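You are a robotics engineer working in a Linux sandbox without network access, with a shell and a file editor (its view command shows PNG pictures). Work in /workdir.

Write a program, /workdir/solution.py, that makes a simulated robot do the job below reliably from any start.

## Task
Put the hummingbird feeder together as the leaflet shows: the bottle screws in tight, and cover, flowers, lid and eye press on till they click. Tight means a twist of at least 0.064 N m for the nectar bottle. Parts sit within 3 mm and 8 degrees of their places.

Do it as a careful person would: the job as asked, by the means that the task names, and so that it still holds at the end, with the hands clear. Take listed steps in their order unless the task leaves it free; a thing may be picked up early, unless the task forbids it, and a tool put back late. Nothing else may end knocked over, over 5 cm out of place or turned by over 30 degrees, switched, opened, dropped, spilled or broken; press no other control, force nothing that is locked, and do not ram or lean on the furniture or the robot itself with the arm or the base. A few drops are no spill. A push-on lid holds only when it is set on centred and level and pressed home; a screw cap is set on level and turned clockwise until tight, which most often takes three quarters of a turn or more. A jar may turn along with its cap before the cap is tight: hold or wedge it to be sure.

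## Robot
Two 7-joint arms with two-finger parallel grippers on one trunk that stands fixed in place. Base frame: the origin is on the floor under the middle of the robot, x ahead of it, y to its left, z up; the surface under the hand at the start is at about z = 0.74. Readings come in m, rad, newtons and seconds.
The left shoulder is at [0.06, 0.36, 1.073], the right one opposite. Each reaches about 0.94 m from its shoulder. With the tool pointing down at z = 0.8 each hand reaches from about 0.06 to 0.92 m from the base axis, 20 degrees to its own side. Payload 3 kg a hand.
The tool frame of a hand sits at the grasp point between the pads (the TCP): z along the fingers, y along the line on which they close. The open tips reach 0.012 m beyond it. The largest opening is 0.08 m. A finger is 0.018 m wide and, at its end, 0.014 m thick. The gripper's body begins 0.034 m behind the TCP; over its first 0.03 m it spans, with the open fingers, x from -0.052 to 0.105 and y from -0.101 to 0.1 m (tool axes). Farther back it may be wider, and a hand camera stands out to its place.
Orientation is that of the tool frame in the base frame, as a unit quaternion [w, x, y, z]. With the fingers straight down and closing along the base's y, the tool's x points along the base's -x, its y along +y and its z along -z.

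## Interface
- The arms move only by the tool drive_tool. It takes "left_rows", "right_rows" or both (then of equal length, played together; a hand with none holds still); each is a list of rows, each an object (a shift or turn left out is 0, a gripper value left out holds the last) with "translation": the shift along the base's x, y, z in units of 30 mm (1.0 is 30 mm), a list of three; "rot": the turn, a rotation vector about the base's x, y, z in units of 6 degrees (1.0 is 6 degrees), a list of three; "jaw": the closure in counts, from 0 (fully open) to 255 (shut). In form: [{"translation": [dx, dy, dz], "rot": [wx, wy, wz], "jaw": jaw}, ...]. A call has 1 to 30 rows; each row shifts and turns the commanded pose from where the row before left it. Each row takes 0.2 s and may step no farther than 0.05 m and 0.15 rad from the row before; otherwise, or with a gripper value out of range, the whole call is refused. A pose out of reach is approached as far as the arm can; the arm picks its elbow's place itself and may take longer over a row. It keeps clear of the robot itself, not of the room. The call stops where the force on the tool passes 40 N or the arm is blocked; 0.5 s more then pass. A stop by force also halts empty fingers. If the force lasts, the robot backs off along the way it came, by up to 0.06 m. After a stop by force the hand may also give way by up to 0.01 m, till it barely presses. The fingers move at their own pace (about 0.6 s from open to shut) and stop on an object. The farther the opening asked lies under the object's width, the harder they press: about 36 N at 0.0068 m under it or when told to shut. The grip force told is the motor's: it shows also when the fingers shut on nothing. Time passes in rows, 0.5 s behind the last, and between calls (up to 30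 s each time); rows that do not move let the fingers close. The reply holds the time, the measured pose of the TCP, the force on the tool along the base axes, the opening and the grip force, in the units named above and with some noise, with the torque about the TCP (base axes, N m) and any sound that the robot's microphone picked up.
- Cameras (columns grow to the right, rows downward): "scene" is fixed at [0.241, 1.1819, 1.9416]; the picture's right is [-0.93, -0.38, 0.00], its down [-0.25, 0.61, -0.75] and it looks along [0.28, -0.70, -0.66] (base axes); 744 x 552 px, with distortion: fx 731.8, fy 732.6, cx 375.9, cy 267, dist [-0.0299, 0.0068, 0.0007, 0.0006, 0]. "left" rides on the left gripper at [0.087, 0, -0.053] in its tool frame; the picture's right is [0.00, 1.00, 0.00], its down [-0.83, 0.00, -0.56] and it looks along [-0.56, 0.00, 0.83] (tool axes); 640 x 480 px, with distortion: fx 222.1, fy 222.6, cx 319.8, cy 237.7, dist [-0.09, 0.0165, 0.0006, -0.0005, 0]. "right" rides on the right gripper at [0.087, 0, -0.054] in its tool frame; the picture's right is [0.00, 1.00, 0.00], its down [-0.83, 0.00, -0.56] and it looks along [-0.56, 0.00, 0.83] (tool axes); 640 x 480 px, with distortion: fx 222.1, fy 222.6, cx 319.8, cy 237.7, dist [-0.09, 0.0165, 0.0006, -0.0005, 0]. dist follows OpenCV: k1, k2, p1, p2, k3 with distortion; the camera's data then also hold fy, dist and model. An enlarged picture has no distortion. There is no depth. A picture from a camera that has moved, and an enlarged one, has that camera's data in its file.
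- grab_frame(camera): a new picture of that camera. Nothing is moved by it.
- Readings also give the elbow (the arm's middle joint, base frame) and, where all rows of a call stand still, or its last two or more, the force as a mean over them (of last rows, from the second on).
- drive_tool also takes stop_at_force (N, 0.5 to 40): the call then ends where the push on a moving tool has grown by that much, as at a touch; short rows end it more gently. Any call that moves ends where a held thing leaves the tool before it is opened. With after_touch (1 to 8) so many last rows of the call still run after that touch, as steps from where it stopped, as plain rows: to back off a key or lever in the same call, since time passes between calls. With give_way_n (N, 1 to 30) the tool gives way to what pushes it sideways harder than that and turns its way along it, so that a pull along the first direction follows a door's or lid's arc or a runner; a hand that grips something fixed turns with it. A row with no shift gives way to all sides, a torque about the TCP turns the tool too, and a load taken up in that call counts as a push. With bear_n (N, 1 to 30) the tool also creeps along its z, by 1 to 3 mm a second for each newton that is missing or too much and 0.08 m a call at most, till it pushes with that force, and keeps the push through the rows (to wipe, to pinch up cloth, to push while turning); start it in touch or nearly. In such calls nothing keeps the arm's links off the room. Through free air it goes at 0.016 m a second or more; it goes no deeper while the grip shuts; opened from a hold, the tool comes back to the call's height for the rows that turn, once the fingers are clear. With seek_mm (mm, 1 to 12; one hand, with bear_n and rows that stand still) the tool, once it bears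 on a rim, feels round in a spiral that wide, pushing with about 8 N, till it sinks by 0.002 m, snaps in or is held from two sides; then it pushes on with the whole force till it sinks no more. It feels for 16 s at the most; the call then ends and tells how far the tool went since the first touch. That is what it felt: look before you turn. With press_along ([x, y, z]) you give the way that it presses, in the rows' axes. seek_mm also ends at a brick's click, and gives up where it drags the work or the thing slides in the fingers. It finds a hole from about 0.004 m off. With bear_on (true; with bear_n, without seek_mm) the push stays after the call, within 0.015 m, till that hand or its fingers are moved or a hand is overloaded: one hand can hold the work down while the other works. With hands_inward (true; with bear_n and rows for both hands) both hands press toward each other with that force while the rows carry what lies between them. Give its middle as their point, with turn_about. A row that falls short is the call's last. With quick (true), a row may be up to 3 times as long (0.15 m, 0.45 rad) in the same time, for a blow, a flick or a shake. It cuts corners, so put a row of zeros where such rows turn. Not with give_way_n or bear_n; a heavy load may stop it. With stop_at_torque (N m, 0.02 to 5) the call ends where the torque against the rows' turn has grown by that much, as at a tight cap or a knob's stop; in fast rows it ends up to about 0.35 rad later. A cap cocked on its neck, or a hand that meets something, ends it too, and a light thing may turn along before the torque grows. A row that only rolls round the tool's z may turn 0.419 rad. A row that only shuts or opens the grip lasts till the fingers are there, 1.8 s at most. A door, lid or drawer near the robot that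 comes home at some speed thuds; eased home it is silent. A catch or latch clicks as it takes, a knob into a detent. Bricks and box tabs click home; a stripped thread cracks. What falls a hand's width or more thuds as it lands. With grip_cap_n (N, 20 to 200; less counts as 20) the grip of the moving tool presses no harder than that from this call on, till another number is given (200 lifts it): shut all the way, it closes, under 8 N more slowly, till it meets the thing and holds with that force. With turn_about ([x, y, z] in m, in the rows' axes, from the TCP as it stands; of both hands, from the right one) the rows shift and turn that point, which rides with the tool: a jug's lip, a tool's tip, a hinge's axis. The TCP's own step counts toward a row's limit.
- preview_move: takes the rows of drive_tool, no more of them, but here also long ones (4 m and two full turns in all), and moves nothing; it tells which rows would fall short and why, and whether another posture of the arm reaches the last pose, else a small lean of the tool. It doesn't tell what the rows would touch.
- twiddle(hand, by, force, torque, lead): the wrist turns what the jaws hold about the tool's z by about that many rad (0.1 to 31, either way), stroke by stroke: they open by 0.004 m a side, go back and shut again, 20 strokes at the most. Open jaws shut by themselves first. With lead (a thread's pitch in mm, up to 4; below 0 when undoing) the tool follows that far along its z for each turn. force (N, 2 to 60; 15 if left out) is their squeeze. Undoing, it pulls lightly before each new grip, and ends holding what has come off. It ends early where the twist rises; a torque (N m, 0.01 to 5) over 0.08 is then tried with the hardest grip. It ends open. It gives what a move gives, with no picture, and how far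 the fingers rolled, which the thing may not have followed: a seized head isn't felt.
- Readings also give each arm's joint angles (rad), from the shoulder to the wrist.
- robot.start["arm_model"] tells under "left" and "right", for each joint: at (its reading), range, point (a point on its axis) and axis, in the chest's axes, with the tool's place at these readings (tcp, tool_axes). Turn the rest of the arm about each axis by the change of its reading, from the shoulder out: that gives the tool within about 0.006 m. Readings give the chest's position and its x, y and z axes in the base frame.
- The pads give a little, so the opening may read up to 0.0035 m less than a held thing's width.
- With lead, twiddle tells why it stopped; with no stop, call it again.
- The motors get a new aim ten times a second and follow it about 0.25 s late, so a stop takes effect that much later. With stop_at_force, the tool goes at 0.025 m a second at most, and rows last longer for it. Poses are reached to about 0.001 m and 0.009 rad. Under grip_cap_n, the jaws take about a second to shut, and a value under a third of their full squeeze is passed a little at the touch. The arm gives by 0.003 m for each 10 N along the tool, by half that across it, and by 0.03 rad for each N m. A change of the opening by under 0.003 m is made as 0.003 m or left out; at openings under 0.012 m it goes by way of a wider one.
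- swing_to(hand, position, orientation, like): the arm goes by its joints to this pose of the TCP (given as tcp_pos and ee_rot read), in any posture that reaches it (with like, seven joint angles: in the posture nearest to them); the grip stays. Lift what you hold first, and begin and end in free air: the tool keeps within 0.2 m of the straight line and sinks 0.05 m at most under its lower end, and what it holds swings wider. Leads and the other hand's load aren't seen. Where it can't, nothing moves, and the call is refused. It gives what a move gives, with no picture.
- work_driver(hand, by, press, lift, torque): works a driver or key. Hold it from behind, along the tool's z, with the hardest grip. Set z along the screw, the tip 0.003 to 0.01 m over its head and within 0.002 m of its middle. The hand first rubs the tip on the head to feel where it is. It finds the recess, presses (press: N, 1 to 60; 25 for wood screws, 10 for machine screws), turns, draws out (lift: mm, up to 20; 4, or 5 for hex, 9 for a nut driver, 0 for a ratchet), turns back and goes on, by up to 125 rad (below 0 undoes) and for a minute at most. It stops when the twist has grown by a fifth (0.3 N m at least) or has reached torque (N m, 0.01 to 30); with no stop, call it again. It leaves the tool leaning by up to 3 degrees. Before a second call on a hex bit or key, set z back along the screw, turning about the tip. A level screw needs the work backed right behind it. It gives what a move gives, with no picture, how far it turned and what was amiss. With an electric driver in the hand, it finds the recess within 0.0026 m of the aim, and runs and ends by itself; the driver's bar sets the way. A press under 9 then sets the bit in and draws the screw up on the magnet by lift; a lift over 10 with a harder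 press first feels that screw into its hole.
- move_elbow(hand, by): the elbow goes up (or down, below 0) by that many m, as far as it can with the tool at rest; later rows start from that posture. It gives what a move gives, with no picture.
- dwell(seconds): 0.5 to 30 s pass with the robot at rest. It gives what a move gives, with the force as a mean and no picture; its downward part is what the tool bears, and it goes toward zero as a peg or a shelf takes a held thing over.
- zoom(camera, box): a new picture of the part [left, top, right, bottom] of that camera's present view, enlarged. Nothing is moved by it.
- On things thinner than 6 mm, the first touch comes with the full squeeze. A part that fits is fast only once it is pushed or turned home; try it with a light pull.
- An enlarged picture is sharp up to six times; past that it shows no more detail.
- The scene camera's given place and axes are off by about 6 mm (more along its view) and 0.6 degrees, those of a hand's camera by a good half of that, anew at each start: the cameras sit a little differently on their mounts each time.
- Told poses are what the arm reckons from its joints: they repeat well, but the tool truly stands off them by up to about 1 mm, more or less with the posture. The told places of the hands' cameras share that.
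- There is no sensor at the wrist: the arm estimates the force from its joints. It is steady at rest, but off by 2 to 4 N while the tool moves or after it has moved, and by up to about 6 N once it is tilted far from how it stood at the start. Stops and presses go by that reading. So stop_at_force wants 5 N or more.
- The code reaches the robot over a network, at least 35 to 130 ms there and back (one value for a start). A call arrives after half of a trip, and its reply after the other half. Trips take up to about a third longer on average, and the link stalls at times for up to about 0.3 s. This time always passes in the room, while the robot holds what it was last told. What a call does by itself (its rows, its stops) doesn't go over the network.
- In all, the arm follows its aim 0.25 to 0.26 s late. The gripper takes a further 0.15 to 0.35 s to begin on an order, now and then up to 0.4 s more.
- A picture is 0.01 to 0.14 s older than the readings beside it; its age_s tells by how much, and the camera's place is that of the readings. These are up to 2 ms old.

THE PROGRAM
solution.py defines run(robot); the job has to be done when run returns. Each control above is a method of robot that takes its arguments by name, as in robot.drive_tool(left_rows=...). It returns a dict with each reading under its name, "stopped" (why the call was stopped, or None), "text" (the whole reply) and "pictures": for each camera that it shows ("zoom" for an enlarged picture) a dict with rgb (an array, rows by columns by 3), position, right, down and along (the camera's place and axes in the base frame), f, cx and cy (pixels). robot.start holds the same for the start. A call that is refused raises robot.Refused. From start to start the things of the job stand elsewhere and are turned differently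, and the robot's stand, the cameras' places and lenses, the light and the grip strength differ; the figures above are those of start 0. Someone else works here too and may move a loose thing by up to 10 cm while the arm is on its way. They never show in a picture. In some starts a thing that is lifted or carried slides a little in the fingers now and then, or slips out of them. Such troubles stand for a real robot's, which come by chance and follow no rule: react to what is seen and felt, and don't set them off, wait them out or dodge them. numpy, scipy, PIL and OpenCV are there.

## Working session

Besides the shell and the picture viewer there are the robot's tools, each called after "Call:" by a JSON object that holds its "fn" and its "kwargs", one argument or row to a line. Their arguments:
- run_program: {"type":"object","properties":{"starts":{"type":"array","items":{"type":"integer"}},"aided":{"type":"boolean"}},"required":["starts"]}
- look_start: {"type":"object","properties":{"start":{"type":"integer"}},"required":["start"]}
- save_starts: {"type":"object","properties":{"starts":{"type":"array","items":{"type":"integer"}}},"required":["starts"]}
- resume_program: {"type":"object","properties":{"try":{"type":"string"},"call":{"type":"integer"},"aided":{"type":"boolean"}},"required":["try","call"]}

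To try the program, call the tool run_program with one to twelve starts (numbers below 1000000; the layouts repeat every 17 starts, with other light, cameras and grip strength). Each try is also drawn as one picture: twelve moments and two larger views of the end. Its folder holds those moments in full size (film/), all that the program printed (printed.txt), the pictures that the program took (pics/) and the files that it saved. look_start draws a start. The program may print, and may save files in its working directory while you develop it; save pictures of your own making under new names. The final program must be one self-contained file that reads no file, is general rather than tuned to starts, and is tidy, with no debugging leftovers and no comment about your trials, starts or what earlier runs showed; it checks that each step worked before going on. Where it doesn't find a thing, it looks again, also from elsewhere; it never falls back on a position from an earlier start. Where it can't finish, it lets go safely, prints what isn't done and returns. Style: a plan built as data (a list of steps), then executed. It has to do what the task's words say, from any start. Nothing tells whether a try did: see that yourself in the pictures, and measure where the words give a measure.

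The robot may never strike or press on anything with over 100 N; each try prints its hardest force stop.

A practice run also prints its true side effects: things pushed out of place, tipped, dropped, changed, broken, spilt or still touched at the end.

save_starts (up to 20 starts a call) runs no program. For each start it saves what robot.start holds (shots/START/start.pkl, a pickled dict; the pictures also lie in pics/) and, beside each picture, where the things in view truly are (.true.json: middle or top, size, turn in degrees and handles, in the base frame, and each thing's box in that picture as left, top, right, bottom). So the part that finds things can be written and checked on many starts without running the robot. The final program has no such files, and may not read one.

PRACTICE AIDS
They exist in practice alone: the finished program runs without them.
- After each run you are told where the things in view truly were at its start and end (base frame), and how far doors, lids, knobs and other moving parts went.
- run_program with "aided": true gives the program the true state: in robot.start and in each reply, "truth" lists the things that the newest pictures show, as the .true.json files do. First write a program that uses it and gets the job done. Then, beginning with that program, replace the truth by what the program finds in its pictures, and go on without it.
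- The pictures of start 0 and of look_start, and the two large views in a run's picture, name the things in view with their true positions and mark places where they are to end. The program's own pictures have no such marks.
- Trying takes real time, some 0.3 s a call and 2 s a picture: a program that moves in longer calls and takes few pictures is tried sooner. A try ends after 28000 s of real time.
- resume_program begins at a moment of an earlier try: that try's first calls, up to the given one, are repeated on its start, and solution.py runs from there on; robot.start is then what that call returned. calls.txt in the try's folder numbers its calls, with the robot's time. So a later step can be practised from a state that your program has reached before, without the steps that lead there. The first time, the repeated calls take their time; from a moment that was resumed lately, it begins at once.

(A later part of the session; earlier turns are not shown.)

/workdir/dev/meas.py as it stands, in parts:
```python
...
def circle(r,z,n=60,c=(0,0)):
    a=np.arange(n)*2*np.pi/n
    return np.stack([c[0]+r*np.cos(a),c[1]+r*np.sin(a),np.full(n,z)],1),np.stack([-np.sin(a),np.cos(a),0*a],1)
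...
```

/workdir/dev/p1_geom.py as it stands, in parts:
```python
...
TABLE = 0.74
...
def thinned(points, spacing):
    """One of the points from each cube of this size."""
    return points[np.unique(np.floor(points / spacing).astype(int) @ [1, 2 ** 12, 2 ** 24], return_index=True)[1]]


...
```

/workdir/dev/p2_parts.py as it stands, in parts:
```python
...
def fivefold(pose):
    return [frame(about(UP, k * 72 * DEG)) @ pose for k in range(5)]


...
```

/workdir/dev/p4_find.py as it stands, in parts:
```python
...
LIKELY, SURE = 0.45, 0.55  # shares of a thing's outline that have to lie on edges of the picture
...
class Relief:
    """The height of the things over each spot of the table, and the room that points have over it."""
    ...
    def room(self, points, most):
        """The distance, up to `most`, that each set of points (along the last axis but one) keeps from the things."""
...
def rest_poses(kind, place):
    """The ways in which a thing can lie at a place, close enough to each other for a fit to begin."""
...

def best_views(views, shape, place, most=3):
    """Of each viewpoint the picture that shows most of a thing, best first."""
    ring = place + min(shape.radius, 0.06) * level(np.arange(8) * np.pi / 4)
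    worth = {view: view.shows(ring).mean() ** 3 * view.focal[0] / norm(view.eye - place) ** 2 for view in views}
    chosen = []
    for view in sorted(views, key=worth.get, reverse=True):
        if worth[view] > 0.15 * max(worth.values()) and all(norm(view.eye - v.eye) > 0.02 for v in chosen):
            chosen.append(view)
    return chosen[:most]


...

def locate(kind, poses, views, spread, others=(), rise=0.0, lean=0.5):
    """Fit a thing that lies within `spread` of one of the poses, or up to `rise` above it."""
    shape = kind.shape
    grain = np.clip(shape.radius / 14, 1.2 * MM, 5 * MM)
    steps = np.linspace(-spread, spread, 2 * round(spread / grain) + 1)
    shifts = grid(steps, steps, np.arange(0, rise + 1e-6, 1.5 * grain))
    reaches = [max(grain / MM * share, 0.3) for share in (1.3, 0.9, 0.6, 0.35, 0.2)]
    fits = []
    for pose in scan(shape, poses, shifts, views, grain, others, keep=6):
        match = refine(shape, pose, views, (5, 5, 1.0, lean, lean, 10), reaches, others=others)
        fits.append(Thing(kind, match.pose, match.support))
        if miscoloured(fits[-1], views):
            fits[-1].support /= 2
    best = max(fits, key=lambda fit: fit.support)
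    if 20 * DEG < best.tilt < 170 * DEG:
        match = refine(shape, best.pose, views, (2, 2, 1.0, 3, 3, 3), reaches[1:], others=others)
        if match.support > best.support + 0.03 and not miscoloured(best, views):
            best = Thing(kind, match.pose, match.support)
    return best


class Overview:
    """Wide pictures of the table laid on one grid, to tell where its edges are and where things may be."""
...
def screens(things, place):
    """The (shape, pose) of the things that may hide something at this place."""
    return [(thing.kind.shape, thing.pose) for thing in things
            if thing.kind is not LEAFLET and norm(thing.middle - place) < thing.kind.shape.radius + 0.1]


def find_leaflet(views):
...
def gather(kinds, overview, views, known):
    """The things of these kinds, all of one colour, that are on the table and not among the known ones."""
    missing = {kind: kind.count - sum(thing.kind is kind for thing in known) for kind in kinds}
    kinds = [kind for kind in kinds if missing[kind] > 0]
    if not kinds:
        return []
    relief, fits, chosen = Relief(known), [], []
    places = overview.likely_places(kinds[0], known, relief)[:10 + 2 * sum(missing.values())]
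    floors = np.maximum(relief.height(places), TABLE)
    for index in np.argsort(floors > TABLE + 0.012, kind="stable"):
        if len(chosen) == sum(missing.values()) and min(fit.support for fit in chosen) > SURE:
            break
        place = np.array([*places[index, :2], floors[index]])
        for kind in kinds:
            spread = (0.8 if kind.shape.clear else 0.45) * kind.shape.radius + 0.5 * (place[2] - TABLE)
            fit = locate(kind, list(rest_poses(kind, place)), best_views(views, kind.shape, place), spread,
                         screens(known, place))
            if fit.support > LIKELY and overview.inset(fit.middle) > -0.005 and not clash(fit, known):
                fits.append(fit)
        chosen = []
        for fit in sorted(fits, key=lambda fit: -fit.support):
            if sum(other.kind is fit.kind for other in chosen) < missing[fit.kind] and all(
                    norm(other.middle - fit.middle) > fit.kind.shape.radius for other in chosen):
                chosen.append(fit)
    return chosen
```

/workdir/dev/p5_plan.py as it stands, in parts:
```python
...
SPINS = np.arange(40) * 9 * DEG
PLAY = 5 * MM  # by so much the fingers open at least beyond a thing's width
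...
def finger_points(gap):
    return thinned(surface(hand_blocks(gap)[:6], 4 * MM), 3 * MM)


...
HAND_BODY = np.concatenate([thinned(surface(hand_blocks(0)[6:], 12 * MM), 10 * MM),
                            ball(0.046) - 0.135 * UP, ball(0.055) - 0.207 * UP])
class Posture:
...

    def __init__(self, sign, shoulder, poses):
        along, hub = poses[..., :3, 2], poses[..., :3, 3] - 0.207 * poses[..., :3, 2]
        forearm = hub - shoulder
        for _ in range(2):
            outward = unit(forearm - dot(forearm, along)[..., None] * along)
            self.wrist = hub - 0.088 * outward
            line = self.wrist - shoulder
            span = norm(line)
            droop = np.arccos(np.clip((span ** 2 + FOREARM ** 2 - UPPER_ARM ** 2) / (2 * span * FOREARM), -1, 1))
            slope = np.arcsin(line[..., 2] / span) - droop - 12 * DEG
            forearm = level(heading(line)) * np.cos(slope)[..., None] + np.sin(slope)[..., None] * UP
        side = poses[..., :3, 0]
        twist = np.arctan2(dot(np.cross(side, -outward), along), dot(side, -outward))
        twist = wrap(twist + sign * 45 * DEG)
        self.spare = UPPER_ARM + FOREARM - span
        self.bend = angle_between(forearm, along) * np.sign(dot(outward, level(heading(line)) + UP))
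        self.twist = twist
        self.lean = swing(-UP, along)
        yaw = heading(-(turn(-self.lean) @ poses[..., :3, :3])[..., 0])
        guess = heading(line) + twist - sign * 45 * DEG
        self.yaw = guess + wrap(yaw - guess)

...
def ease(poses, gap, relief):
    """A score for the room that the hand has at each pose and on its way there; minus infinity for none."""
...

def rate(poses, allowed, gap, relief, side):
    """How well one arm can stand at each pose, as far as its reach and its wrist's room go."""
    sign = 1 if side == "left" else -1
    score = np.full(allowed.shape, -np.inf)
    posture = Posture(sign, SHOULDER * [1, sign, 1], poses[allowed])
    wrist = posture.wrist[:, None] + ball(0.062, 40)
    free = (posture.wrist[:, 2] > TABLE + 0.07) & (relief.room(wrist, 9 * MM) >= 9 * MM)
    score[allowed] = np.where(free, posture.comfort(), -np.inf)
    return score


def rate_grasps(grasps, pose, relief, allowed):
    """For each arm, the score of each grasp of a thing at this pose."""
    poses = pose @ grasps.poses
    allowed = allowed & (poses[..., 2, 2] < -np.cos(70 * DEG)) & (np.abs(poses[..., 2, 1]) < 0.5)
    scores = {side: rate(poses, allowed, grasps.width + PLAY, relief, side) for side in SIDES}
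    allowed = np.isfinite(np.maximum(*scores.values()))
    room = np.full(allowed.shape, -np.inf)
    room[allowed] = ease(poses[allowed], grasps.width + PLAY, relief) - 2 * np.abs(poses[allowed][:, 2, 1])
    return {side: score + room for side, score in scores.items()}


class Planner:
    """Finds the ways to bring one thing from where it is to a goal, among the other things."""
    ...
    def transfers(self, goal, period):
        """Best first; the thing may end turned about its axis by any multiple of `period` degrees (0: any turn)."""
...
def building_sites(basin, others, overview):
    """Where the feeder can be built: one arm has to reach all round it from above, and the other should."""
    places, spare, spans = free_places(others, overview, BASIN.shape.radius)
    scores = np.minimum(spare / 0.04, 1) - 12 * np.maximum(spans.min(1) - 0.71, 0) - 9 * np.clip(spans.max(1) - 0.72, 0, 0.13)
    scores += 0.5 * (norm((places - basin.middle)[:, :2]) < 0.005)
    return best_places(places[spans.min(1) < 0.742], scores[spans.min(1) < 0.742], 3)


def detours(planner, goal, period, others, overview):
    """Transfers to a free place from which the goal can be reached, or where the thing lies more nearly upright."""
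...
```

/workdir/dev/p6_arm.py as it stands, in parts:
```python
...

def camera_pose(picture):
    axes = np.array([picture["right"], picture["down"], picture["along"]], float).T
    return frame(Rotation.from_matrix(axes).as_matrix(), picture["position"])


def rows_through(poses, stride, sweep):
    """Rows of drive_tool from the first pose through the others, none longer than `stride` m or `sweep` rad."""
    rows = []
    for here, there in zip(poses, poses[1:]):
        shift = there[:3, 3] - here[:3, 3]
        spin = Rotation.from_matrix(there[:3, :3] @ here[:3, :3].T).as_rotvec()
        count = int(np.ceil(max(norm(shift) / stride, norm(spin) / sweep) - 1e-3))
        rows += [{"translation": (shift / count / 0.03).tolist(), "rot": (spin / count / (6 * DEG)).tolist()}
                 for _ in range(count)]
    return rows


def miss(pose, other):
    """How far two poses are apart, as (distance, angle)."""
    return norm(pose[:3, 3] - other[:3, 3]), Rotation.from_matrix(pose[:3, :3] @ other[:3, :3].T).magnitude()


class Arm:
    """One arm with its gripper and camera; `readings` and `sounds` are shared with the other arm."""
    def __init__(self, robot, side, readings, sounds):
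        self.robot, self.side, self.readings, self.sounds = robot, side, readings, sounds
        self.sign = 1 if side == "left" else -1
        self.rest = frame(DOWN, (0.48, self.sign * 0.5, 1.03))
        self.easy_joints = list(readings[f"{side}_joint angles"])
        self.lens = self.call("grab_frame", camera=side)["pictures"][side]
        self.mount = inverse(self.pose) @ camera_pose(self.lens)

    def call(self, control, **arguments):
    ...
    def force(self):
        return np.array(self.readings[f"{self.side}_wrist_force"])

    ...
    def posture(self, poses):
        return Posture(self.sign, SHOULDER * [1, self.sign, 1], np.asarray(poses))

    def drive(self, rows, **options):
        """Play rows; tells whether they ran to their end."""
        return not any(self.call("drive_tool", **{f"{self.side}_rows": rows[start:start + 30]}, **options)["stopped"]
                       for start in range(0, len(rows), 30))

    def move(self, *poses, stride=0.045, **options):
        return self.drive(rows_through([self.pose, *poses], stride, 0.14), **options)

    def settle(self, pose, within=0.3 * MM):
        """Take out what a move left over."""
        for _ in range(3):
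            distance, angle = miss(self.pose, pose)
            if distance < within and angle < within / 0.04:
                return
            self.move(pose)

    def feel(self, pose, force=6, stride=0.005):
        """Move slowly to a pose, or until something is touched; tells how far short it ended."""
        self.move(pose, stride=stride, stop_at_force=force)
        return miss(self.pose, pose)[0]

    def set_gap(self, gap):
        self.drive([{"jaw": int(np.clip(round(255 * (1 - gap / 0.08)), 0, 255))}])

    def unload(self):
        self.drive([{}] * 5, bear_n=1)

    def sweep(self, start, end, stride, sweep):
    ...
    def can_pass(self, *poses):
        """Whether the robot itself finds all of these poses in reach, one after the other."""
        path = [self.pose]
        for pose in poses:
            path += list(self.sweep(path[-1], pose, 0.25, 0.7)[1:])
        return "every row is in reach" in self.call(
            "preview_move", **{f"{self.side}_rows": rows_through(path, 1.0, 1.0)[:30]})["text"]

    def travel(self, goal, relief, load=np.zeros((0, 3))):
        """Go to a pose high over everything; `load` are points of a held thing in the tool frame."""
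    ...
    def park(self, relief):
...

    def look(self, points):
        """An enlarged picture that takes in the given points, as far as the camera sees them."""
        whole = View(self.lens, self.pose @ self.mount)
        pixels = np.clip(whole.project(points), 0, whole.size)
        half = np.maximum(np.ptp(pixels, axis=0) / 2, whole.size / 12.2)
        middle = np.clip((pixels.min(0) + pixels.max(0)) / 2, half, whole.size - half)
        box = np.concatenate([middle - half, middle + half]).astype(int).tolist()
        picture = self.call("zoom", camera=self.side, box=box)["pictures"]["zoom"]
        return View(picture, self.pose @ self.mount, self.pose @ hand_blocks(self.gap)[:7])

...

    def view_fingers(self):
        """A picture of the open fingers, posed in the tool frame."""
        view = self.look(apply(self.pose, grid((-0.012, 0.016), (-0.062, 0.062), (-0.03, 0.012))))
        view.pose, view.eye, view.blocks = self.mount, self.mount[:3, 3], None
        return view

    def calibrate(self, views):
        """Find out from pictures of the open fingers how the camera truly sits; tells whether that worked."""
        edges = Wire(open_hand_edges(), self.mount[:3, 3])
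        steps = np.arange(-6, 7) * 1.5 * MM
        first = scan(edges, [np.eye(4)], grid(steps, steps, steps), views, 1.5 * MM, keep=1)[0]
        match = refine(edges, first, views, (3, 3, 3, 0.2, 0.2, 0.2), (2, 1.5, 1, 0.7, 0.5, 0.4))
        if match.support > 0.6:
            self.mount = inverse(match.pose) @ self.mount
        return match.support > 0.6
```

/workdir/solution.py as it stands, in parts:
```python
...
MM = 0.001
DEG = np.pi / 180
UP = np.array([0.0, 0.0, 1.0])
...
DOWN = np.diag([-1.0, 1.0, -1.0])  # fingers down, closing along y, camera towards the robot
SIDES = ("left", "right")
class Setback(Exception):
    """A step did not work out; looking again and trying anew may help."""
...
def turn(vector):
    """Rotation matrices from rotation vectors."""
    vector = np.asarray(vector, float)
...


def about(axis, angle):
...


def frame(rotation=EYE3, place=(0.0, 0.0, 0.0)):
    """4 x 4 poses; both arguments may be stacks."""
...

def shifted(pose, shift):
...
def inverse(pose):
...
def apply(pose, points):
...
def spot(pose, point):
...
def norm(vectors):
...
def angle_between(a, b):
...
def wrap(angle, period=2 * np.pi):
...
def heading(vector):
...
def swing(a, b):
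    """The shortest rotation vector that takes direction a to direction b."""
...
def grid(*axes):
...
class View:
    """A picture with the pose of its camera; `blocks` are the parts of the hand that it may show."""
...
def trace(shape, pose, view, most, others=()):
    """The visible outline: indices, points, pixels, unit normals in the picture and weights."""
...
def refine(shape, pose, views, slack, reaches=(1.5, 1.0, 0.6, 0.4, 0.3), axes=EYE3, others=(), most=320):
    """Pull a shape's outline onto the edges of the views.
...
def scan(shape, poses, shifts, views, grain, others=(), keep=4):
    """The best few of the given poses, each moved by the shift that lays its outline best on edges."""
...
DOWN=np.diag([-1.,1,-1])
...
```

```bash
cd /workdir/dev; python - <<'E'
s=open('p4_find.py').read()
s=s.replace('''def locate(kind, poses, views, spread, others=(), rise=0.0, lean=0.5):
    """Fit a thing that lies within `spread` of one of the poses, or up to `rise` above it."""''','''def locate(kind, poses, views, spread, others=(), rise=0.0, lean=0.5, sag=1.0):
    """Fit a thing that lies within `spread` of one of the poses, or up to `rise` above it.

    It may also lean by about `lean` degrees and stand about `sag` mm higher or lower.
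    """''')
s=s.replace("(5, 5, 1.0, lean, lean, 10)","(5, 5, sag, lean, lean, 10)").replace("(2, 2, 1.0, 3, 3, 3)","(2, 2, sag, 3, 3, 3)")
s=s.replace('''spread,
                         screens(known, place))''','''spread,
                         screens(known, place), sag=0.3)''')
s=s.replace('''def best_views(''','''def turned_like(pose, other, period):
    """The pose turned about its own axis by the multiple of `period` degrees (0: any turn) nearest to the other."""
    angle = heading(pose[:3, :3].T @ other[:3, 0])
    return pose @ frame(about(UP, angle - wrap(angle, period * DEG) if period else angle))


def best_views(''')
open('p4_find.py','w').write(s)
s=open('p6_arm.py').read()
s=s.replace('''        self.move(pose, stride=stride, stop_at_force=force)
        return miss''','''        if not self.move(pose, stride=stride, stop_at_force=force) and miss(self.pose, pose)[0] > 2.5 * MM:
            self.move(pose, stride=stride / 2, stop_at_force=force)
        return miss''')
s=s.replace('''    def unload(self):
        self.drive([{}] * 5, bear_n=1)
''','''    def unload(self, idle):
        """Rise until the tool no longer presses down; `idle` is what the force reads in free air."""
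        for _ in range(4):
            push = self.force[2] - idle[2]
            if push < 3:
                return
            self.move(shifted(self.pose, UP * (push - 1) / STIFFNESS))
''')
s=s.replace('''def camera_pose(''','''STIFFNESS = 1600  # N for each metre that the arm is told to go on against a hard stop


def camera_pose(''')
s=s.replace('''    def view_fingers(self):
        """A picture of the open fingers, posed in the tool frame."""
        view = self.look(apply(self.pose, grid((-0.012, 0.016), (-0.062, 0.062), (-0.03, 0.012))))
        view.pose, view.eye, view.blocks = self.mount, self.mount[:3, 3], None
        return view

    def calibrate(self, views):
        """Find out from pictures of the open fingers how the camera truly sits; tells whether that worked."""
''','''    def calibrate(self):
        """Find out from a picture of the open fingers how the camera truly sits."""
        views = [View(self.picture(apply(self.pose, grid((-0.012, 0.016), (-0.062, 0.062), (-0.03, 0.012)))), self.mount)]
''')
s=s.replace('''            self.mount = inverse(match.pose) @ self.mount
        return match.support > 0.6
''','''            self.mount, self.calibrated = inverse(match.pose) @ self.mount, True
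''')
s=s.replace("        self.mount = inverse(self.pose) @ camera_pose(self.lens)\n","        self.mount, self.calibrated = inverse(self.pose) @ camera_pose(self.lens), False\n")
s=s.replace('''    def look(self, points):
        """An enlarged''','''    def picture(self, points):
        """An enlarged''')
s=s.replace('''        picture = self.call("zoom", camera=self.side, box=box)["pictures"]["zoom"]
        return View(picture, self.pose''','''        return self.call("zoom", camera=self.side, box=box)["pictures"]["zoom"]

    def look(self, points):
        return View(self.picture(points), self.pose''')
open('p6_arm.py','w').write(s)
E
cat > p7_job.py <<'E'


# ---------------------------------------------------------------- the job

@dataclass
class Step:
    """One panel of the leaflet: a part, its seat in the frame of the part that takes it, and what to do.

    It sits the same after a turn of `period` degrees (0: any). It enters `depth` mm above its seat and may be
    let go at the heights `let_go` (mm) above it. `fingertips` is their opening (mm) for pressing it home.
    """
    title: str
    actions: tuple
    kind: Kind
    onto: Kind = None
    seat: np.ndarray = None
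    period: int = 0
    depth: float = 0
    let_go: tuple = (0,)
    fingertips: float = 0


def backed(pose, distance):
    return shifted(pose, -distance * pose[..., :3, 2])


def outlines(things):
    return [(thing.kind.shape, thing.pose) for thing in things]


class Job:
    """What is known of the table and the feeder so far, and the actions of the plan."""

    VIEWPOINTS = ((0.0, 0.0, 0.0), (-0.08, -0.1, -0.02), (0.06, 0.08, 0.0))

    def __init__(self, robot):
        readings, self.sounds = dict(robot.start), []
        self.arms = {side: Arm(robot, side, readings, self.sounds) for side in SIDES}
        self.arm = self.arms["left"]
        self.things, self.built = [], []
        self.part = self.overview = None
        self.surveys = 0

    def others(self, *things):
        return [thing for thing in self.things if thing not in things]

    def relief(self, *without):
        return Relief(self.others(*without))

    def loose(self, kind=None):
        return [thing for thing in self.others(*self.built) if thing.kind.grips and kind in (None, thing.kind)]

    def member(self, kind):
        return next(thing for thing in self.built if thing.kind is kind)

    def seat(self, step):
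        return self.member(step.onto).pose @ step.seat

    def use(self, side):
        """The arm of this side, with the other one out of its way."""
        if self.arm.side != side or not self.things:
            self.arms["left" if side == "right" else "right"].park(self.relief())
        self.arm = self.arms[side]
        return self.arm

    # ---- looking

    def photograph_table(self):
        """Wide and close pictures of the whole table, from other viewpoints than the last time."""
        wide, close = [], []
        offset = np.array(self.VIEWPOINTS[self.surveys % len(self.VIEWPOINTS)])
        self.surveys += 1
        for side, ys in (("left", (0.08, 0.28, 0.48)), ("right", (-0.12, -0.32, -0.52))):
            arm = self.use(side)
            arm.set_gap(0.08)
            rotation = about(UP, -arm.sign * 90 * DEG) @ about((0, 1, 0), 18 * DEG) @ DOWN
            for y in ys:
                arm.travel(frame(rotation, offset + (0.7, y, 1.1) - rotation @ arm.mount[:3, 3]), self.relief())
                arm.call("dwell", seconds=0.5)
                if not arm.calibrated:
                    arm.calibrate()
                middle = y + offset[1] - arm.sign * 0.03
                wide.append(arm.look(grid((0.47, 1.0), (middle - 0.17, middle + 0.17), [TABLE])))
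                close += [arm.look(grid(xs, (middle - 0.12, middle + 0.12), [TABLE])) for xs in ((0.47, 0.79), (0.69, 1.0))]
        return wide, close

    def survey(self, step):
        """Find everything on the table anew, looking from elsewhere too if something is missing."""
        wide, views = [], []
        for _ in self.VIEWPOINTS:
            more_wide, close = self.photograph_table()
            wide, views = wide + more_wide, views + more_wide + close
            self.overview = Overview(wide)
            known = [find_leaflet(wide)]
            feeder = gather([BASIN, COVERED_BASIN] if self.built else [BASIN], self.overview, views, known)
            if not feeder:
                continue
            if self.built:
                self.shift_feeder(self.built[0], feeder[0].pose)
                known += self.built + self.found_in_seat(step, views)
            else:
                known += feeder
            for kinds in ([COVER], [LONG_BOARD], [SQUARE_BOARD], [LID], [EYE], [BOTTLE], [FLOWER, VALVE]):
                known += gather(kinds, self.overview, views, known)
            self.things = known
            if all(sum(thing.kind is kind for thing in known) == kind.count for kind in PARTS):
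                return

    def found_in_seat(self, step, views):
        seat = self.seat(step)
        poses = seat @ frame(about(UP, np.arange(0, step.kind.period + 1, 12) * DEG))
        fit = locate(step.kind, poses, best_views(views, step.kind.shape, seat[:3, 3]), 2 * MM, outlines(self.built),
                     rise=step.depth * MM, lean=3)
        return [fit] if fit.support > SURE else []

    def shift_feeder(self, member, pose):
        """Move all that is built along with one member that was seen at this pose."""
        pose = turned_like(frame(about(UP, heading(pose[:3, 0])), pose[:3, 3]), member.pose, member.kind.period)
        change = pose @ inverse(member.pose)
        for thing in self.built:
            thing.pose = change @ thing.pose

    def sight_feeder(self, kind, *in_front):
        """Bring the feeder's place up to date from a close look at one of its members."""
        member = self.member(kind)
        view = self.arm.look_at(member, 8 * MM)
        poses = member.pose @ frame(about(UP, np.arange(0, kind.period + 1, 6) * DEG))
        others = outlines([thing for thing in self.built if thing is not member] + list(in_front))
        fit = locate(kind, poses, [view], 9 * MM, others, lean=0.3)
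        if fit.support < LIKELY:
            raise Setback("the feeder is not where it was")
        self.shift_feeder(member, fit.pose)
        return view

    def sight(self, part, spread):
        """Bring a loose part's pose up to date from a close look."""
        views, others = [self.arm.look_at(part, spread + 4 * MM)], screens(self.others(part), part.middle)
        floor = np.array([*part.middle[:2], max(self.relief(part).height(part.middle), TABLE)])
        fit = locate(part.kind, [part.pose], views, spread, others)
        if fit.support < 0.7 or spread > 0.01:
            fit = max(fit, locate(part.kind, list(rest_poses(part.kind, floor)), views, spread + 4 * MM, others),
                      key=lambda thing: thing.support)
        if fit.support < LIKELY:
            raise Setback(f"the {part.kind.name} is not where it was")
        part.pose = fit.pose if part.kind.period == 360 else turned_like(fit.pose, part.pose, part.kind.period)

    def sight_held(self, part, hold):
        """How a part really sits in the hand, which need not be as it was taken."""
        arm, shape = self.arm, part.kind.shape
        part.pose = arm.pose @ hold
        views, axes = [arm.look_at(part, 7 * MM)], arm.pose[:3, :3]
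        spin = 8 * np.abs(hold[:3, 2]) * bool(part.kind.period)
        kept = refine(shape, part.pose, views, (1.5, 1, 0.7, *(spin + (1, 2, 1))), (2, 1.5, 1, 0.6, 0.4, 0.3), axes)
        steps = np.arange(-7, 8) * 1.5 * MM
        swung = arm.pose @ frame(about((0, 1, 0), np.arange(-30, 31, 5) * DEG)) @ hold
        slid = max((refine(shape, pose, views, (3, 1, 3, *(spin + (1, 5, 1))), (2, 1.5, 1, 0.6, 0.4, 0.3), axes)
                    for pose in scan(shape, swung, grid(steps, [0], steps) @ axes.T, views, 1.5 * MM)),
                   key=lambda match: match.support)
        match = slid if slid.support > kept.support + 0.05 else kept
        if match.support < 0.35:
            raise Setback(f"the {part.kind.name} does not sit well in the hand")
        part.pose = match.pose
        return inverse(arm.pose) @ match.pose

    # ---- handling

    def opening(self, pose, width, relief):
        """How wide the fingers can open at this pose."""
        for gap in np.minimum(width + np.array([16, 11, 8]) * MM, 0.08):
            if relief.room(apply(pose, finger_points(gap)), 3 * MM) >= 3 * MM:
                return gap
        return width + PLAY

    def hover(self, pose, relief):
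        """A pose over the given one at which the wide open hand has room."""
        points = apply(pose, np.concatenate([finger_points(0.08), HAND_BODY]))
        return shifted(pose, UP * max((relief.height(points, 6 * MM) + 8 * MM - points[:, 2]).max(), 0.02))

    def take(self, part, plan):
        """Pick a part up and tell how it sits in the hand; None if it lies otherwise than the plan assumed."""
        arm, relief, grasp = self.use(plan.side), self.relief(part), inverse(part.pose) @ plan.take
        if arm.gap < 0.075:
            arm.set_gap(0.08)
        arm.travel(self.hover(backed(plan.take, 0.025), self.relief()), self.relief())
        self.sight(part, 6 * MM)
        take = part.pose @ grasp
        if miss(take, plan.take)[0] > 5 * MM or miss(take, plan.take)[1] > 9 * DEG:
            return None
        take = frame(turn(swing(take[:3, 2], plan.take[:3, 2])) @ take[:3, :3], take[:3, 3])
        arm.set_gap(self.opening(plan.take, plan.width, relief))
        arm.move(backed(take, 0.025), stride=0.02)
        arm.settle(backed(take, 0.025), 0.5 * MM)
        if arm.feel(take) > 3 * MM:
            raise Setback(f"the fingers met something on their way to the {part.kind.name}")
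        arm.settle(take, 0.8 * MM)
        arm.set_gap(0)
        if not -4 * MM < arm.gap - plan.width < 2.5 * MM:
            raise Setback(f"the fingers did not get the {part.kind.name}")
        hold = inverse(arm.pose) @ part.pose
        hold[1, 3] = inverse(grasp)[1, 3]
        return hold

    def carry(self, part, hold, pose):
        load = apply(hold, thinned(part.kind.shape.skin, 6 * MM))
        gap = self.arm.gap
        self.arm.travel(pose, self.relief(part), load)
        if abs(self.arm.gap - gap) > 3 * MM:
            raise Setback(f"the {part.kind.name} slipped")

    def release(self, part, hold, idle):
        arm = self.arm
        arm.unload(idle)
        part.pose = arm.pose @ hold
        arm.set_gap(self.opening(arm.pose, arm.gap + MM, self.relief(part)))
        away = backed(arm.pose, 0.028)
        arm.move(away, stride=0.01)
        arm.move(self.hover(away, self.relief()))
        arm.set_gap(0.08)

    def set_down(self, part, hold, pose):
        """Lower a held part onto the table with the tool at this pose, and let go."""
        self.carry(part, hold, shifted(pose, UP * 0.015))
        idle = self.arm.force
        self.arm.feel(shifted(pose, -UP * 0.5 * MM), stride=0.003)
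        self.release(part, hold, idle)

    def insert(self, part, hold, plan, step, height):
        """Lower a held part into its seat, up to `height` above it, and let go."""
        arm, put = self.arm, plan.put
        for _ in range(5):
            hover = shifted(put, UP * ((step.depth + 20) * MM - height))
            self.carry(part, hold, hover)
            hold = self.sight_held(part, hold)
            self.sight_feeder(step.onto, part)
            last, put = put, shifted(turned_like(self.seat(step), put @ hold, step.period), UP * height) @ inverse(hold)
            if miss(put, last)[0] > 4 * MM or miss(put, last)[1] > 6 * DEG:
                continue
            arm.settle(shifted(put, UP * ((step.depth + 2.5) * MM - height)), 0.2 * MM)
            idle = arm.force
            if arm.feel(put, 7, 0.0025) + height < (step.depth - 3) * MM:
                return self.release(part, hold, idle)
            arm.unload(idle)
        raise Setback(f"the {part.kind.name} does not go in")

    def relocate(self, part, plans, finish=None):
        """Move a part by the first of the plans that the arm can follow; tells whether it was moved."""
        plan = next((plan for plan in plans if self.use(plan.side).can_pass(
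            backed(plan.take, 0.025), plan.take, shifted(plan.take, UP * 0.06), shifted(plan.put, UP * 0.06), plan.put)), None)
        if plan is None:
            raise Setback(f"no arm reaches the {part.kind.name}")
        hold = self.take(part, plan)
        if hold is None:
            return False
        taken, gap = self.arm.pose, self.arm.gap
        try:
            if finish:
                finish(part, hold, plan)
            else:
                self.set_down(part, hold, plan.goal @ inverse(hold))
        except Setback:
            if abs(self.arm.gap - gap) < 3 * MM and self.arm.gap > MM:
                self.set_down(part, hold, taken)
            raise
        if not finish:
            self.sight(part, 0.025)
        return True

    # ---- the actions of the plan

    def stand_basin(self, step):
        for _ in range(3):
            basin, = self.loose(BASIN) or [None]
            if basin is None:
                raise Setback("the basin is not to be seen")
            planner = Planner(basin, self.relief(basin))
            for site in building_sites(basin, self.others(basin), self.overview):
                if norm((site - basin.middle)[:2]) < 0.008:
                    self.built = [basin]
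                    return
                plans = planner.transfers(frame(basin.pose[:3, :3], site), 0)
                if plans and self.relocate(basin, spread_out(plans)):
                    self.built = [basin]
                    return
                if plans:
                    break
        raise Setback("there is no place for the basin")

    def bring(self, step):
        """Get a part of the step's kind into its seat, by way of other places if need be."""
        self.sounds.clear()
        for _ in range(10):
            seat = self.seat(step)
            parts = sorted(self.loose(step.kind), key=lambda part: -norm(part.middle - seat[:3, 3]))
            if not parts:
                raise Setback(f"no {step.kind.name} is to be seen")
            self.part = parts[-1]
            if norm((self.part.pose[:3, 3] - seat[:3, 3])[:2]) < 3 * MM and self.part.tilt < 12 * DEG:
                return
            self.advance(step, [Planner(part, self.relief(part)) for part in parts])
        raise Setback(f"the {step.kind.name} could not be brought to its seat")

    def advance(self, step, planners):
        """Make one move that brings one of the parts into its seat or nearer to that."""
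        goals = {height * MM: shifted(self.seat(step), UP * height * MM) for height in step.let_go}
        for (height, goal), planner in itertools.product(goals.items(), planners):
            plans = planner.transfers(goal, step.period)
            if plans:
                return self.relocate(planner.thing, spread_out(plans),
                                     functools.partial(self.insert, step=step, height=height))
        for planner in planners:
            plans = detours(planner, goal, step.period, self.others(planner.thing), self.overview)
            first = next(plans, None)
            if first:
                return self.relocate(planner.thing, itertools.chain([first], plans))
        raise Setback(f"the {step.kind.name} cannot be taken where it lies")

    def upright_pose(self, place, gap, relief):
        """The best arm and pose for a hand that points straight down at this place."""
        poses = frame(about(UP, SPINS) @ DOWN, place)
        scores = {side: ease(poses, gap, relief) + rate(poses, np.ones(len(poses), bool), relief, side)
                  + 0.4 * (side == self.arm.side) for side in SIDES}
        side = max(scores, key=lambda side: scores[side].max())
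        if not np.isfinite(scores[side].max()):
            raise Setback("no arm gets at the feeder from above")
        return self.use(side), poses[scores[side].argmax()]

    def press(self, step):
        """Push the part with the fingertips until it clicks."""
        if self.clicked():
            return
        part, gap = self.part, step.fingertips * MM
        tcp = (0, 0, step.kind.shape.points[:, 2].max() + 0.012)
        arm, pose = self.upright_pose(spot(self.seat(step), tcp), gap, self.relief(part))
        arm.travel(shifted(pose, UP * (step.depth + 15) * MM), self.relief())
        self.sight_feeder(step.onto, part)
        pose = frame(pose[:3, :3], spot(self.seat(step), tcp))
        arm.set_gap(gap)
        arm.settle(shifted(pose, UP * (step.depth + 3) * MM), 0.5 * MM)
        idle = arm.force
        arm.feel(pose, 8, 0.003)
        for _ in range(16):
            if self.clicked() or arm.force[2] > 35.5:
                break
            push = min(4, 38 - arm.force[2]) / STIFFNESS
            arm.move(frame(pose[:3, :3], (*pose[:2, 3], arm.pose[2, 3] - push)))
        arm.unload(idle)
        arm.move(shifted(pose, UP * 0.03))
        if not self.clicked():
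            raise Setback(f"the {step.kind.name} did not click")

    def clicked(self):
        return any("snap" in sound or "click" in sound for sound in self.sounds)

    def screw(self, step):
        """Turn the bottle clockwise from above, bearing down so that the feeder stays put, until it is tight."""
        part, tcp = self.part, (0, 0, step.kind.shape.points[:, 2].max() - 0.011)
        arm, pose = self.upright_pose(spot(self.seat(step), tcp), 0.07, self.relief(part))
        first = about(UP, arm.posture(pose).yaw - arm.posture(pose).twist + 125 * DEG) @ DOWN
        if arm.gap < 0.075:
            arm.set_gap(0.08)
        arm.travel(frame(first, pose[:3, 3] + UP * 0.045), self.relief())
        self.sight_feeder(step.onto, part)
        pose = frame(first, spot(self.seat(step), tcp))
        arm.settle(shifted(pose, UP * 0.03), 0.5 * MM)
        if arm.feel(pose) > 3 * MM:
            raise Setback("the fingers met something on their way over the bottle")
        idle, tight = arm.force, False
        for _ in range(6):
            arm.settle(pose)
            arm.set_gap(0)
            if abs(arm.gap - 0.052) > 3 * MM:
                raise Setback("the fingers did not get the bottle")
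            slack = arm.twist
            for _ in range(4):
                free = arm.drive([{}] * 3 + [{"rot": [0, 0, -2]}] * 5, bear_n=13, stop_at_torque=0.2)
                if not free or arm.twist - slack > 0.15:
                    arm.drive([{}] * 5 + [{"rot": [0, 0, -0.5]}] * 4, bear_n=16)
                    tight = arm.twist - slack > 0.12
                if tight:
                    break
            arm.unload(idle)
            pose = frame(first, (*arm.pose[:2, 3], pose[2, 3]))
            arm.set_gap(0.07)
            if tight:
                arm.move(shifted(arm.pose, UP * 0.05))
                return
            back = arm.posture([arm.pose, pose]).yaw
            arm.drive([{"rot": [0, 0, float(back[1] - back[0]) / 14 / (6 * DEG)]}] * 14)
        raise Setback("the bottle does not get tight")

    def check(self, step):
        """Make sure by looking that the part sits in its seat, and count it as built."""
        part, seat = self.part, self.seat(step)
        part.pose = turned_like(seat, part.pose, step.period)
        self.sight_feeder(step.onto, part)
        seat = turned_like(self.seat(step), part.pose, step.period)
        fit = locate(step.kind, [seat], [self.arm.look_at(part, 8 * MM)], 2 * MM, outlines(self.built), rise=7 * MM, lean=2)
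        if fit.support < 0.4 or miss(fit.pose, seat)[0] > 2.5 * MM or fit.tilt > 6 * DEG:
            raise Setback(f"the {step.kind.name} does not sit in its place")
        part.pose = frame(about(UP, heading(fit.pose[:3, 0])), seat[:3, 3]) if step.kind.period else self.seat(step)
        self.built.append(part)

    def let_go(self):
        """Open the hand and lift it clear of whatever it was at."""
        arm = self.arm
        if arm.pose[2, 3] < 1.0:
            arm.set_gap(min(arm.gap + 0.008, 0.08))
            arm.move(backed(arm.pose, 0.025), stride=0.01)
            arm.move(self.hover(arm.pose, self.relief()))


def spread_out(plans):
    """The best plan, then ever less alike ones to fall back on."""
    return [plans[index] for index in (0, 1, 3, 7, 15, 31, 63, 127) if index < len(plans)]


PARTS = (BASIN, VALVE, COVER, FLOWER, BOTTLE, LID, EYE)
DROP_IN, PRESS_ON, SCREW_IN = (Job.bring, Job.check), (Job.bring, Job.press, Job.check), (Job.bring, Job.screw, Job.check)
PLAN = [
    Step("stand the basin within reach", (Job.stand_basin,), BASIN),
    Step("set the float valve into the basin's ring", DROP_IN, VALVE, BASIN, frame(place=(0, 0, 4.6 * MM)), depth=5.4),
    Step("press the cover onto the basin", PRESS_ON, COVER, BASIN, COVER_SEAT, period=72, depth=7.8, fingertips=30),
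    *[Step(f"press flower {number} into the cover", PRESS_ON, FLOWER, COVER, seat, period=72, depth=11, let_go=(0, 5))
      for number, seat in enumerate(fivefold(frame(place=(43 * MM, 0, 3 * MM))), 1)],
    Step("screw the bottle in tight", SCREW_IN, BOTTLE, COVER, frame(place=(0, 0, 18.2 * MM)), depth=15, let_go=(6,)),
    Step("press the lid onto the bottle", PRESS_ON, LID, BOTTLE, frame(place=(0, 0, 108 * MM)), depth=7.5, fingertips=20),
    Step("press the eye into the lid", PRESS_ON, EYE, LID, frame(about(UP, 90 * DEG), (0, 0, 10.7 * MM)), period=36,
         depth=11.5, let_go=(2, 5)),
]
ATTEMPTS = 6


def carry_out(job, step):
    """Try a step until it has worked, looking at the table anew after each setback."""
    for attempt in range(ATTEMPTS):
        try:
            if attempt:
                job.let_go()
            if attempt or not job.things:
                job.survey(step)
            for action in step.actions:
                action(job, step)
            return True
        except Setback as setback:
            print(f"setback: {setback}")
    return False


def run(robot):
    job, done = Job(robot), 0
    while done < len(PLAN) and carry_out(job, PLAN[done]):
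        print(f"done: {PLAN[done].title}")
        done += 1
    for step in PLAN[done:]:
        print(f"NOT done: {step.title}")
    try:
        if done < len(PLAN):
            job.let_go()
        job.arm.park(job.relief())
    except Setback as setback:
        print(f"the hand could not be drawn back: {setback}")
E
python - <<'E'
s=open('/workdir/dev/p5_plan.py').read()
s=s.replace("def rate(poses, allowed, gap, relief, side):","def rate(poses, allowed, relief, side):").replace("rate(poses, allowed, grasps.width + PLAY, relief, side)","rate(poses, allowed, relief, side)")
s=s.replace("    scores += 0.5 * (norm((places - basin.middle)[:, :2]) < 0.005)\n","    away = norm((places - basin.middle)[:, :2])\n    scores += 0.5 * (away < 0.005) - 1.5 * away\n")
s=s.replace("scores[spans.min(1) < 0.742], 3)","scores[spans.min(1) < 0.742], 5)")
open('/workdir/dev/p5_plan.py','w').write(s)
E
cat > hooks.py <<'E'


# ======================= dev hooks
import time as _t, pickle as _pk, traceback as _tb
_G={'n':0,'job':None,'log':open('log.txt','w')}
def _log(*a):
    j=_G['job']; c=j.arm.readings['clock'] if j else 0
    print(f'[{c:6.1f}]',*a,file=_G['log'],flush=True)
def _f(v,k=1): return '('+' '.join(f'{x:.{k}f}' for x in np.ravel(v))+')'
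def _shot(name,views,things,others=()):
    for v in views[:1]:
        im=np.ascontiguousarray(v.rgb).copy()
        for shape,pose,col in things:
            for u in trace(shape,pose,v,300,others)[2]: cv2.circle(im,(int(u[0]*16),int(u[1]*16)),14,col,-1,cv2.LINE_AA,4)
        _G['n']+=1; cv2.putText(im,f"{_G['n']} {name}",(5,22),0,.7,(255,255,0),2)
        cv2.imwrite(f"o{_G['n']:03d}.jpg",im[...,::-1],[cv2.IMWRITE_JPEG_QUALITY,85])
_locate=locate
def locate(kind,poses,views,spread,others=(),**k):
    r=_locate(kind,poses,views,spread,others,**k)
    if not _G.get('quiet'):
        d=r.pose[:3,3]-poses[0][:3,3]
        _shot(f'{kind.name} {r.support:.2f}',views,[(kind.shape,r.pose,(0,255,0))],others)
        _log(f"   #{_G['n']} locate {kind.name} n={len(poses)} sup={r.support:.2f} d={_f(d*1000)} at={_f(r.middle,4)} tilt={np.degrees(r.tilt):.1f}")
    return r
def _wrap(cls,name,before=None,after=None):
    f=getattr(cls,name)
    def g(self,*a,**k):
        if before: before(self,*a,**k)
        r=f(self,*a,**k)
        if after: after(r,self,*a,**k)
        return r
    g.__name__=name; setattr(cls,name,g)
def _call(r,self,control,**k):
    if control=='zoom': _G['pic']=r['pictures']['zoom']
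    if r.get('truth'):
        for t in r['truth']: _G.setdefault('truth',{})[t['name'],round(t['centre'][0],2),round(t['centre'][1],2)]=t
        _G['last']=r['truth']
    if r.get('stopped') or r.get('heard'): _log('   !',control,self.side,(r.get('stopped') or '')[:110].replace('\n',' '),'heard',r.get('heard'),'p',_f(self.pose[:3,3],4),'F',_f(self.force),'gap',self.gap)
    if control=='preview_move' and 'every row is in reach' not in r['text']: _log('   preview:',r['text'][:300].replace('\n',' '))
    if control=='drive_tool' and 'bear_n' in k: _log('   bear',k['bear_n'],'p',_f(self.pose[:3,3],4),'F',_f(self.force),'Mz',self.twist)
_wrap(Arm,'call',after=_call)
_wrap(Arm,'feel',after=lambda r,s,p,*a,**k:_log(f'   feel short={r*1000:.1f}',_f((s.pose[:3,3]-p[:3,3])*1000),'F',_f(s.force)))
_wrap(Arm,'settle',after=lambda r,s,p,*a,**k:miss(s.pose,p)[0]>.0005 and _log(f'   settle left',_f((s.pose[:3,3]-p[:3,3])*1000),f'{np.degrees(miss(s.pose,p)[1]):.2f}'))
_wrap(Arm,'unload',before=lambda s,i:_log('   unload F',_f(s.force),'idle',_f(i),'p',_f(s.pose[:3,3],4)),after=lambda r,s,i:_log('      ->',_f(s.force),'p',_f(s.pose[:3,3],4)))
_wrap(Arm,'calibrate',after=lambda r,s:_log('calibrated',s.side,s.calibrated))
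def _init(r,s,robot): _G['job']=s
_wrap(Job,'__init__',after=_init)
def _sv0(s,step): _G['quiet']=True; _log('survey')
def _sv1(r,s,step):
    _G['quiet']=False; _log('  found',[(t.kind.name[:6],_f(t.middle[:2],3),round(np.degrees(t.tilt)),round(float(t.support),2)) for t in s.things])
_wrap(Job,'survey',_sv0,_sv1)
def _tk(s,part,plan):
    t=[np.degrees(angle_between(p[:3,2],-UP))*(1 if p[2,0]>0 else -1) for p in (plan.take,plan.put)]
    _log(f'take {part.kind.name} at {_f(part.middle,3)} tilt {np.degrees(part.tilt):.0f} {plan.side} score {plan.score:.1f} tilts {_f(t,0)} w={plan.width} goal {_f(plan.goal[:3,3],3)} {np.degrees(angle_between(plan.goal[:3,2],UP)):.0f}')
_wrap(Job,'take',_tk,lambda r,s,p,pl:_log('   hold',None if r is None else _f(r[:3,3]*1000),'gap',s.arm.gap))
_look_at=Arm.look_at
def look_at(self,*a):
    _G['view']=_look_at(self,*a); return _G['view']
Arm.look_at=look_at
def _sh(r,s,part,hold):
    m=refine(part.kind.shape,part.pose,[_G['view']],(.01,)*6,(0.3,))
    _shot(f'held {m.support:.2f}',[_G['view']],[(part.kind.shape,part.pose,(0,255,0))])
    _log(f"   #{_G['n']} held sup={m.support:.2f} d={_f((spot(r,part.kind.shape.middle)-spot(hold,part.kind.shape.middle))*1000)} rot={_f(np.degrees(Rotation.from_matrix(r[:3,:3]@hold[:3,:3].T).as_rotvec()))}")
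_wrap(Job,'sight_held',after=_sh)
_print=print
def print(*a,**k):
    if 'file' in k: return _print(*a,**k)
    _log('##',*a)
    if not str(a[0]).startswith('done'): _print(f"[{_G['job'].arm.readings['clock']:.0f}]",*a)
_run=run
def run(robot):
    t0=_t.time()
    try: _run(robot)
    except Exception: _log(_tb.format_exc()); _print(_tb.format_exc()[-700:])
    _print('real',round(_t.time()-t0),'cpu',round(_t.process_time()),'sim',_G['job'].arm.readings['clock'])
E
cat > build.py <<'E'
import sys
src=''.join(open(f'/workdir/dev/{f}.py').read() for f in ('p1_geom','p2_parts','p3_view','p4_find','p5_plan','p6_arm','p7_job'))
if 'final' not in sys.argv:
    src+=open('/workdir/dev/hooks.py').read()
    for a in sys.argv[1:]: src+='\n'+a+'\n'
open('/workdir/solution.py','w').write(src); compile(src,'solution.py','exec'); print(len(src.splitlines()),'lines')
E
python build.py 'ATTEMPTS=2'
```

```text
1696 lines
```

Call:
{"fn": "run_program", "kwargs": {
  "starts": [48],
  "aided": true
}}

```text
start 48: the program ran to its end; ended at 9 s after 7 calls; force stops 0; side effects: none; picture: runs/020_start48/film.png
truly, at the start (base frame, m): feeder basin middle [0.687, -0.024, 0.754], turned 8.0 degrees; float valve middle [0.771, 0.19, 0.751], turned 117.0 degrees; feeder cover middle [0.788, 0.311, 0.757], turned 114.0 degrees; feeder flower middle [0.565, -0.408, 0.752], turned -100.0 degrees; feeder flower middle [0.707, -0.393, 0.752], turned 14.0 degrees; feeder flower middle [0.593, 0.112, 0.752], turned -8.0 degrees; feeder flower middle [0.587, -0.205, 0.752], turned 32.0 degrees; feeder flower middle [0.55, -0.128, 0.752], turned -119.0 degrees; nectar bottle middle [0.86, -0.034, 0.766], turned -1.0 degrees; bottle lid middle [0.653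, 0.288, 0.751], turned 57.0 degrees; hanging eye middle [0.773, -0.35, 0.747], turned 150.0 degrees; parts board middle [0.67, -0.255, 0.751], turned -90.0 degrees; parts board middle [0.82, -0.225, 0.751], turned -90.0 degrees
truly, at the end (base frame, m): feeder basin middle [0.687, -0.024, 0.754], turned 8.0 degrees; float valve middle [0.771, 0.19, 0.751], turned 117.0 degrees; feeder cover middle [0.788, 0.311, 0.757], turned 114.0 degrees; feeder flower middle [0.565, -0.408, 0.752], turned -100.0 degrees; feeder flower middle [0.707, -0.393, 0.752], turned 14.0 degrees; feeder flower middle [0.593, 0.112, 0.752], turned -8.0 degrees; feeder flower middle [0.587, -0.205, 0.752], turned 32.0 degrees; feeder flower middle [0.55, -0.128, 0.752], turned -119.0 degrees; nectar bottle middle [0.86, -0.034, 0.766], turned -1.0 degrees; bottle lid middle [0.653, 0.288, 0.751], turned 57.0 degrees; hanging eye middle [0.773, -0.35, 0.747], turned 150.0 degrees; parts board middle [0.82, -0.225, 0.751], turned -90.0 degrees; parts board middle [0.67, -0.255, 0.751], turned -90.0 degrees; leaflet middle [1.063, -0.001, 0.873], turned -96.0 degrees
olution.py", line 1648, in g
    r=f(self,*a,**k)
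  File "solution.py", line 1249, in survey
    more_wide, close = self.photograph_table()
                       ~~~~~~~~~~~~~~~~~~~~~^^
  File "solution.py", line 1239, in photograph_table
    arm.calibrate()
    ~~~~~~~~~~~~~^^
  File "solution.py", line 1648, in g
    r=f(self,*a,**k)
  File "solution.py", line 1155, in calibrate
    first = scan(edges, [np.eye(4)], grid(steps, steps, steps), views, 1.5 * MM, keep=1)[0]
            ~~~~^^^^^^^^^^^^^^^^^^^^^^^^^^^^^^^^^^^^^^^^^^^^^^^^^^^^^^^^^^^^^^^^^^^^^^^^
  File "solution.py", line 515, in scan
    if shape.clear:
       ^^^^^^^^^^^
AttributeError: 'Wire' object has no attribute 'clear'

real 9 cpu 1 sim 8.6
```

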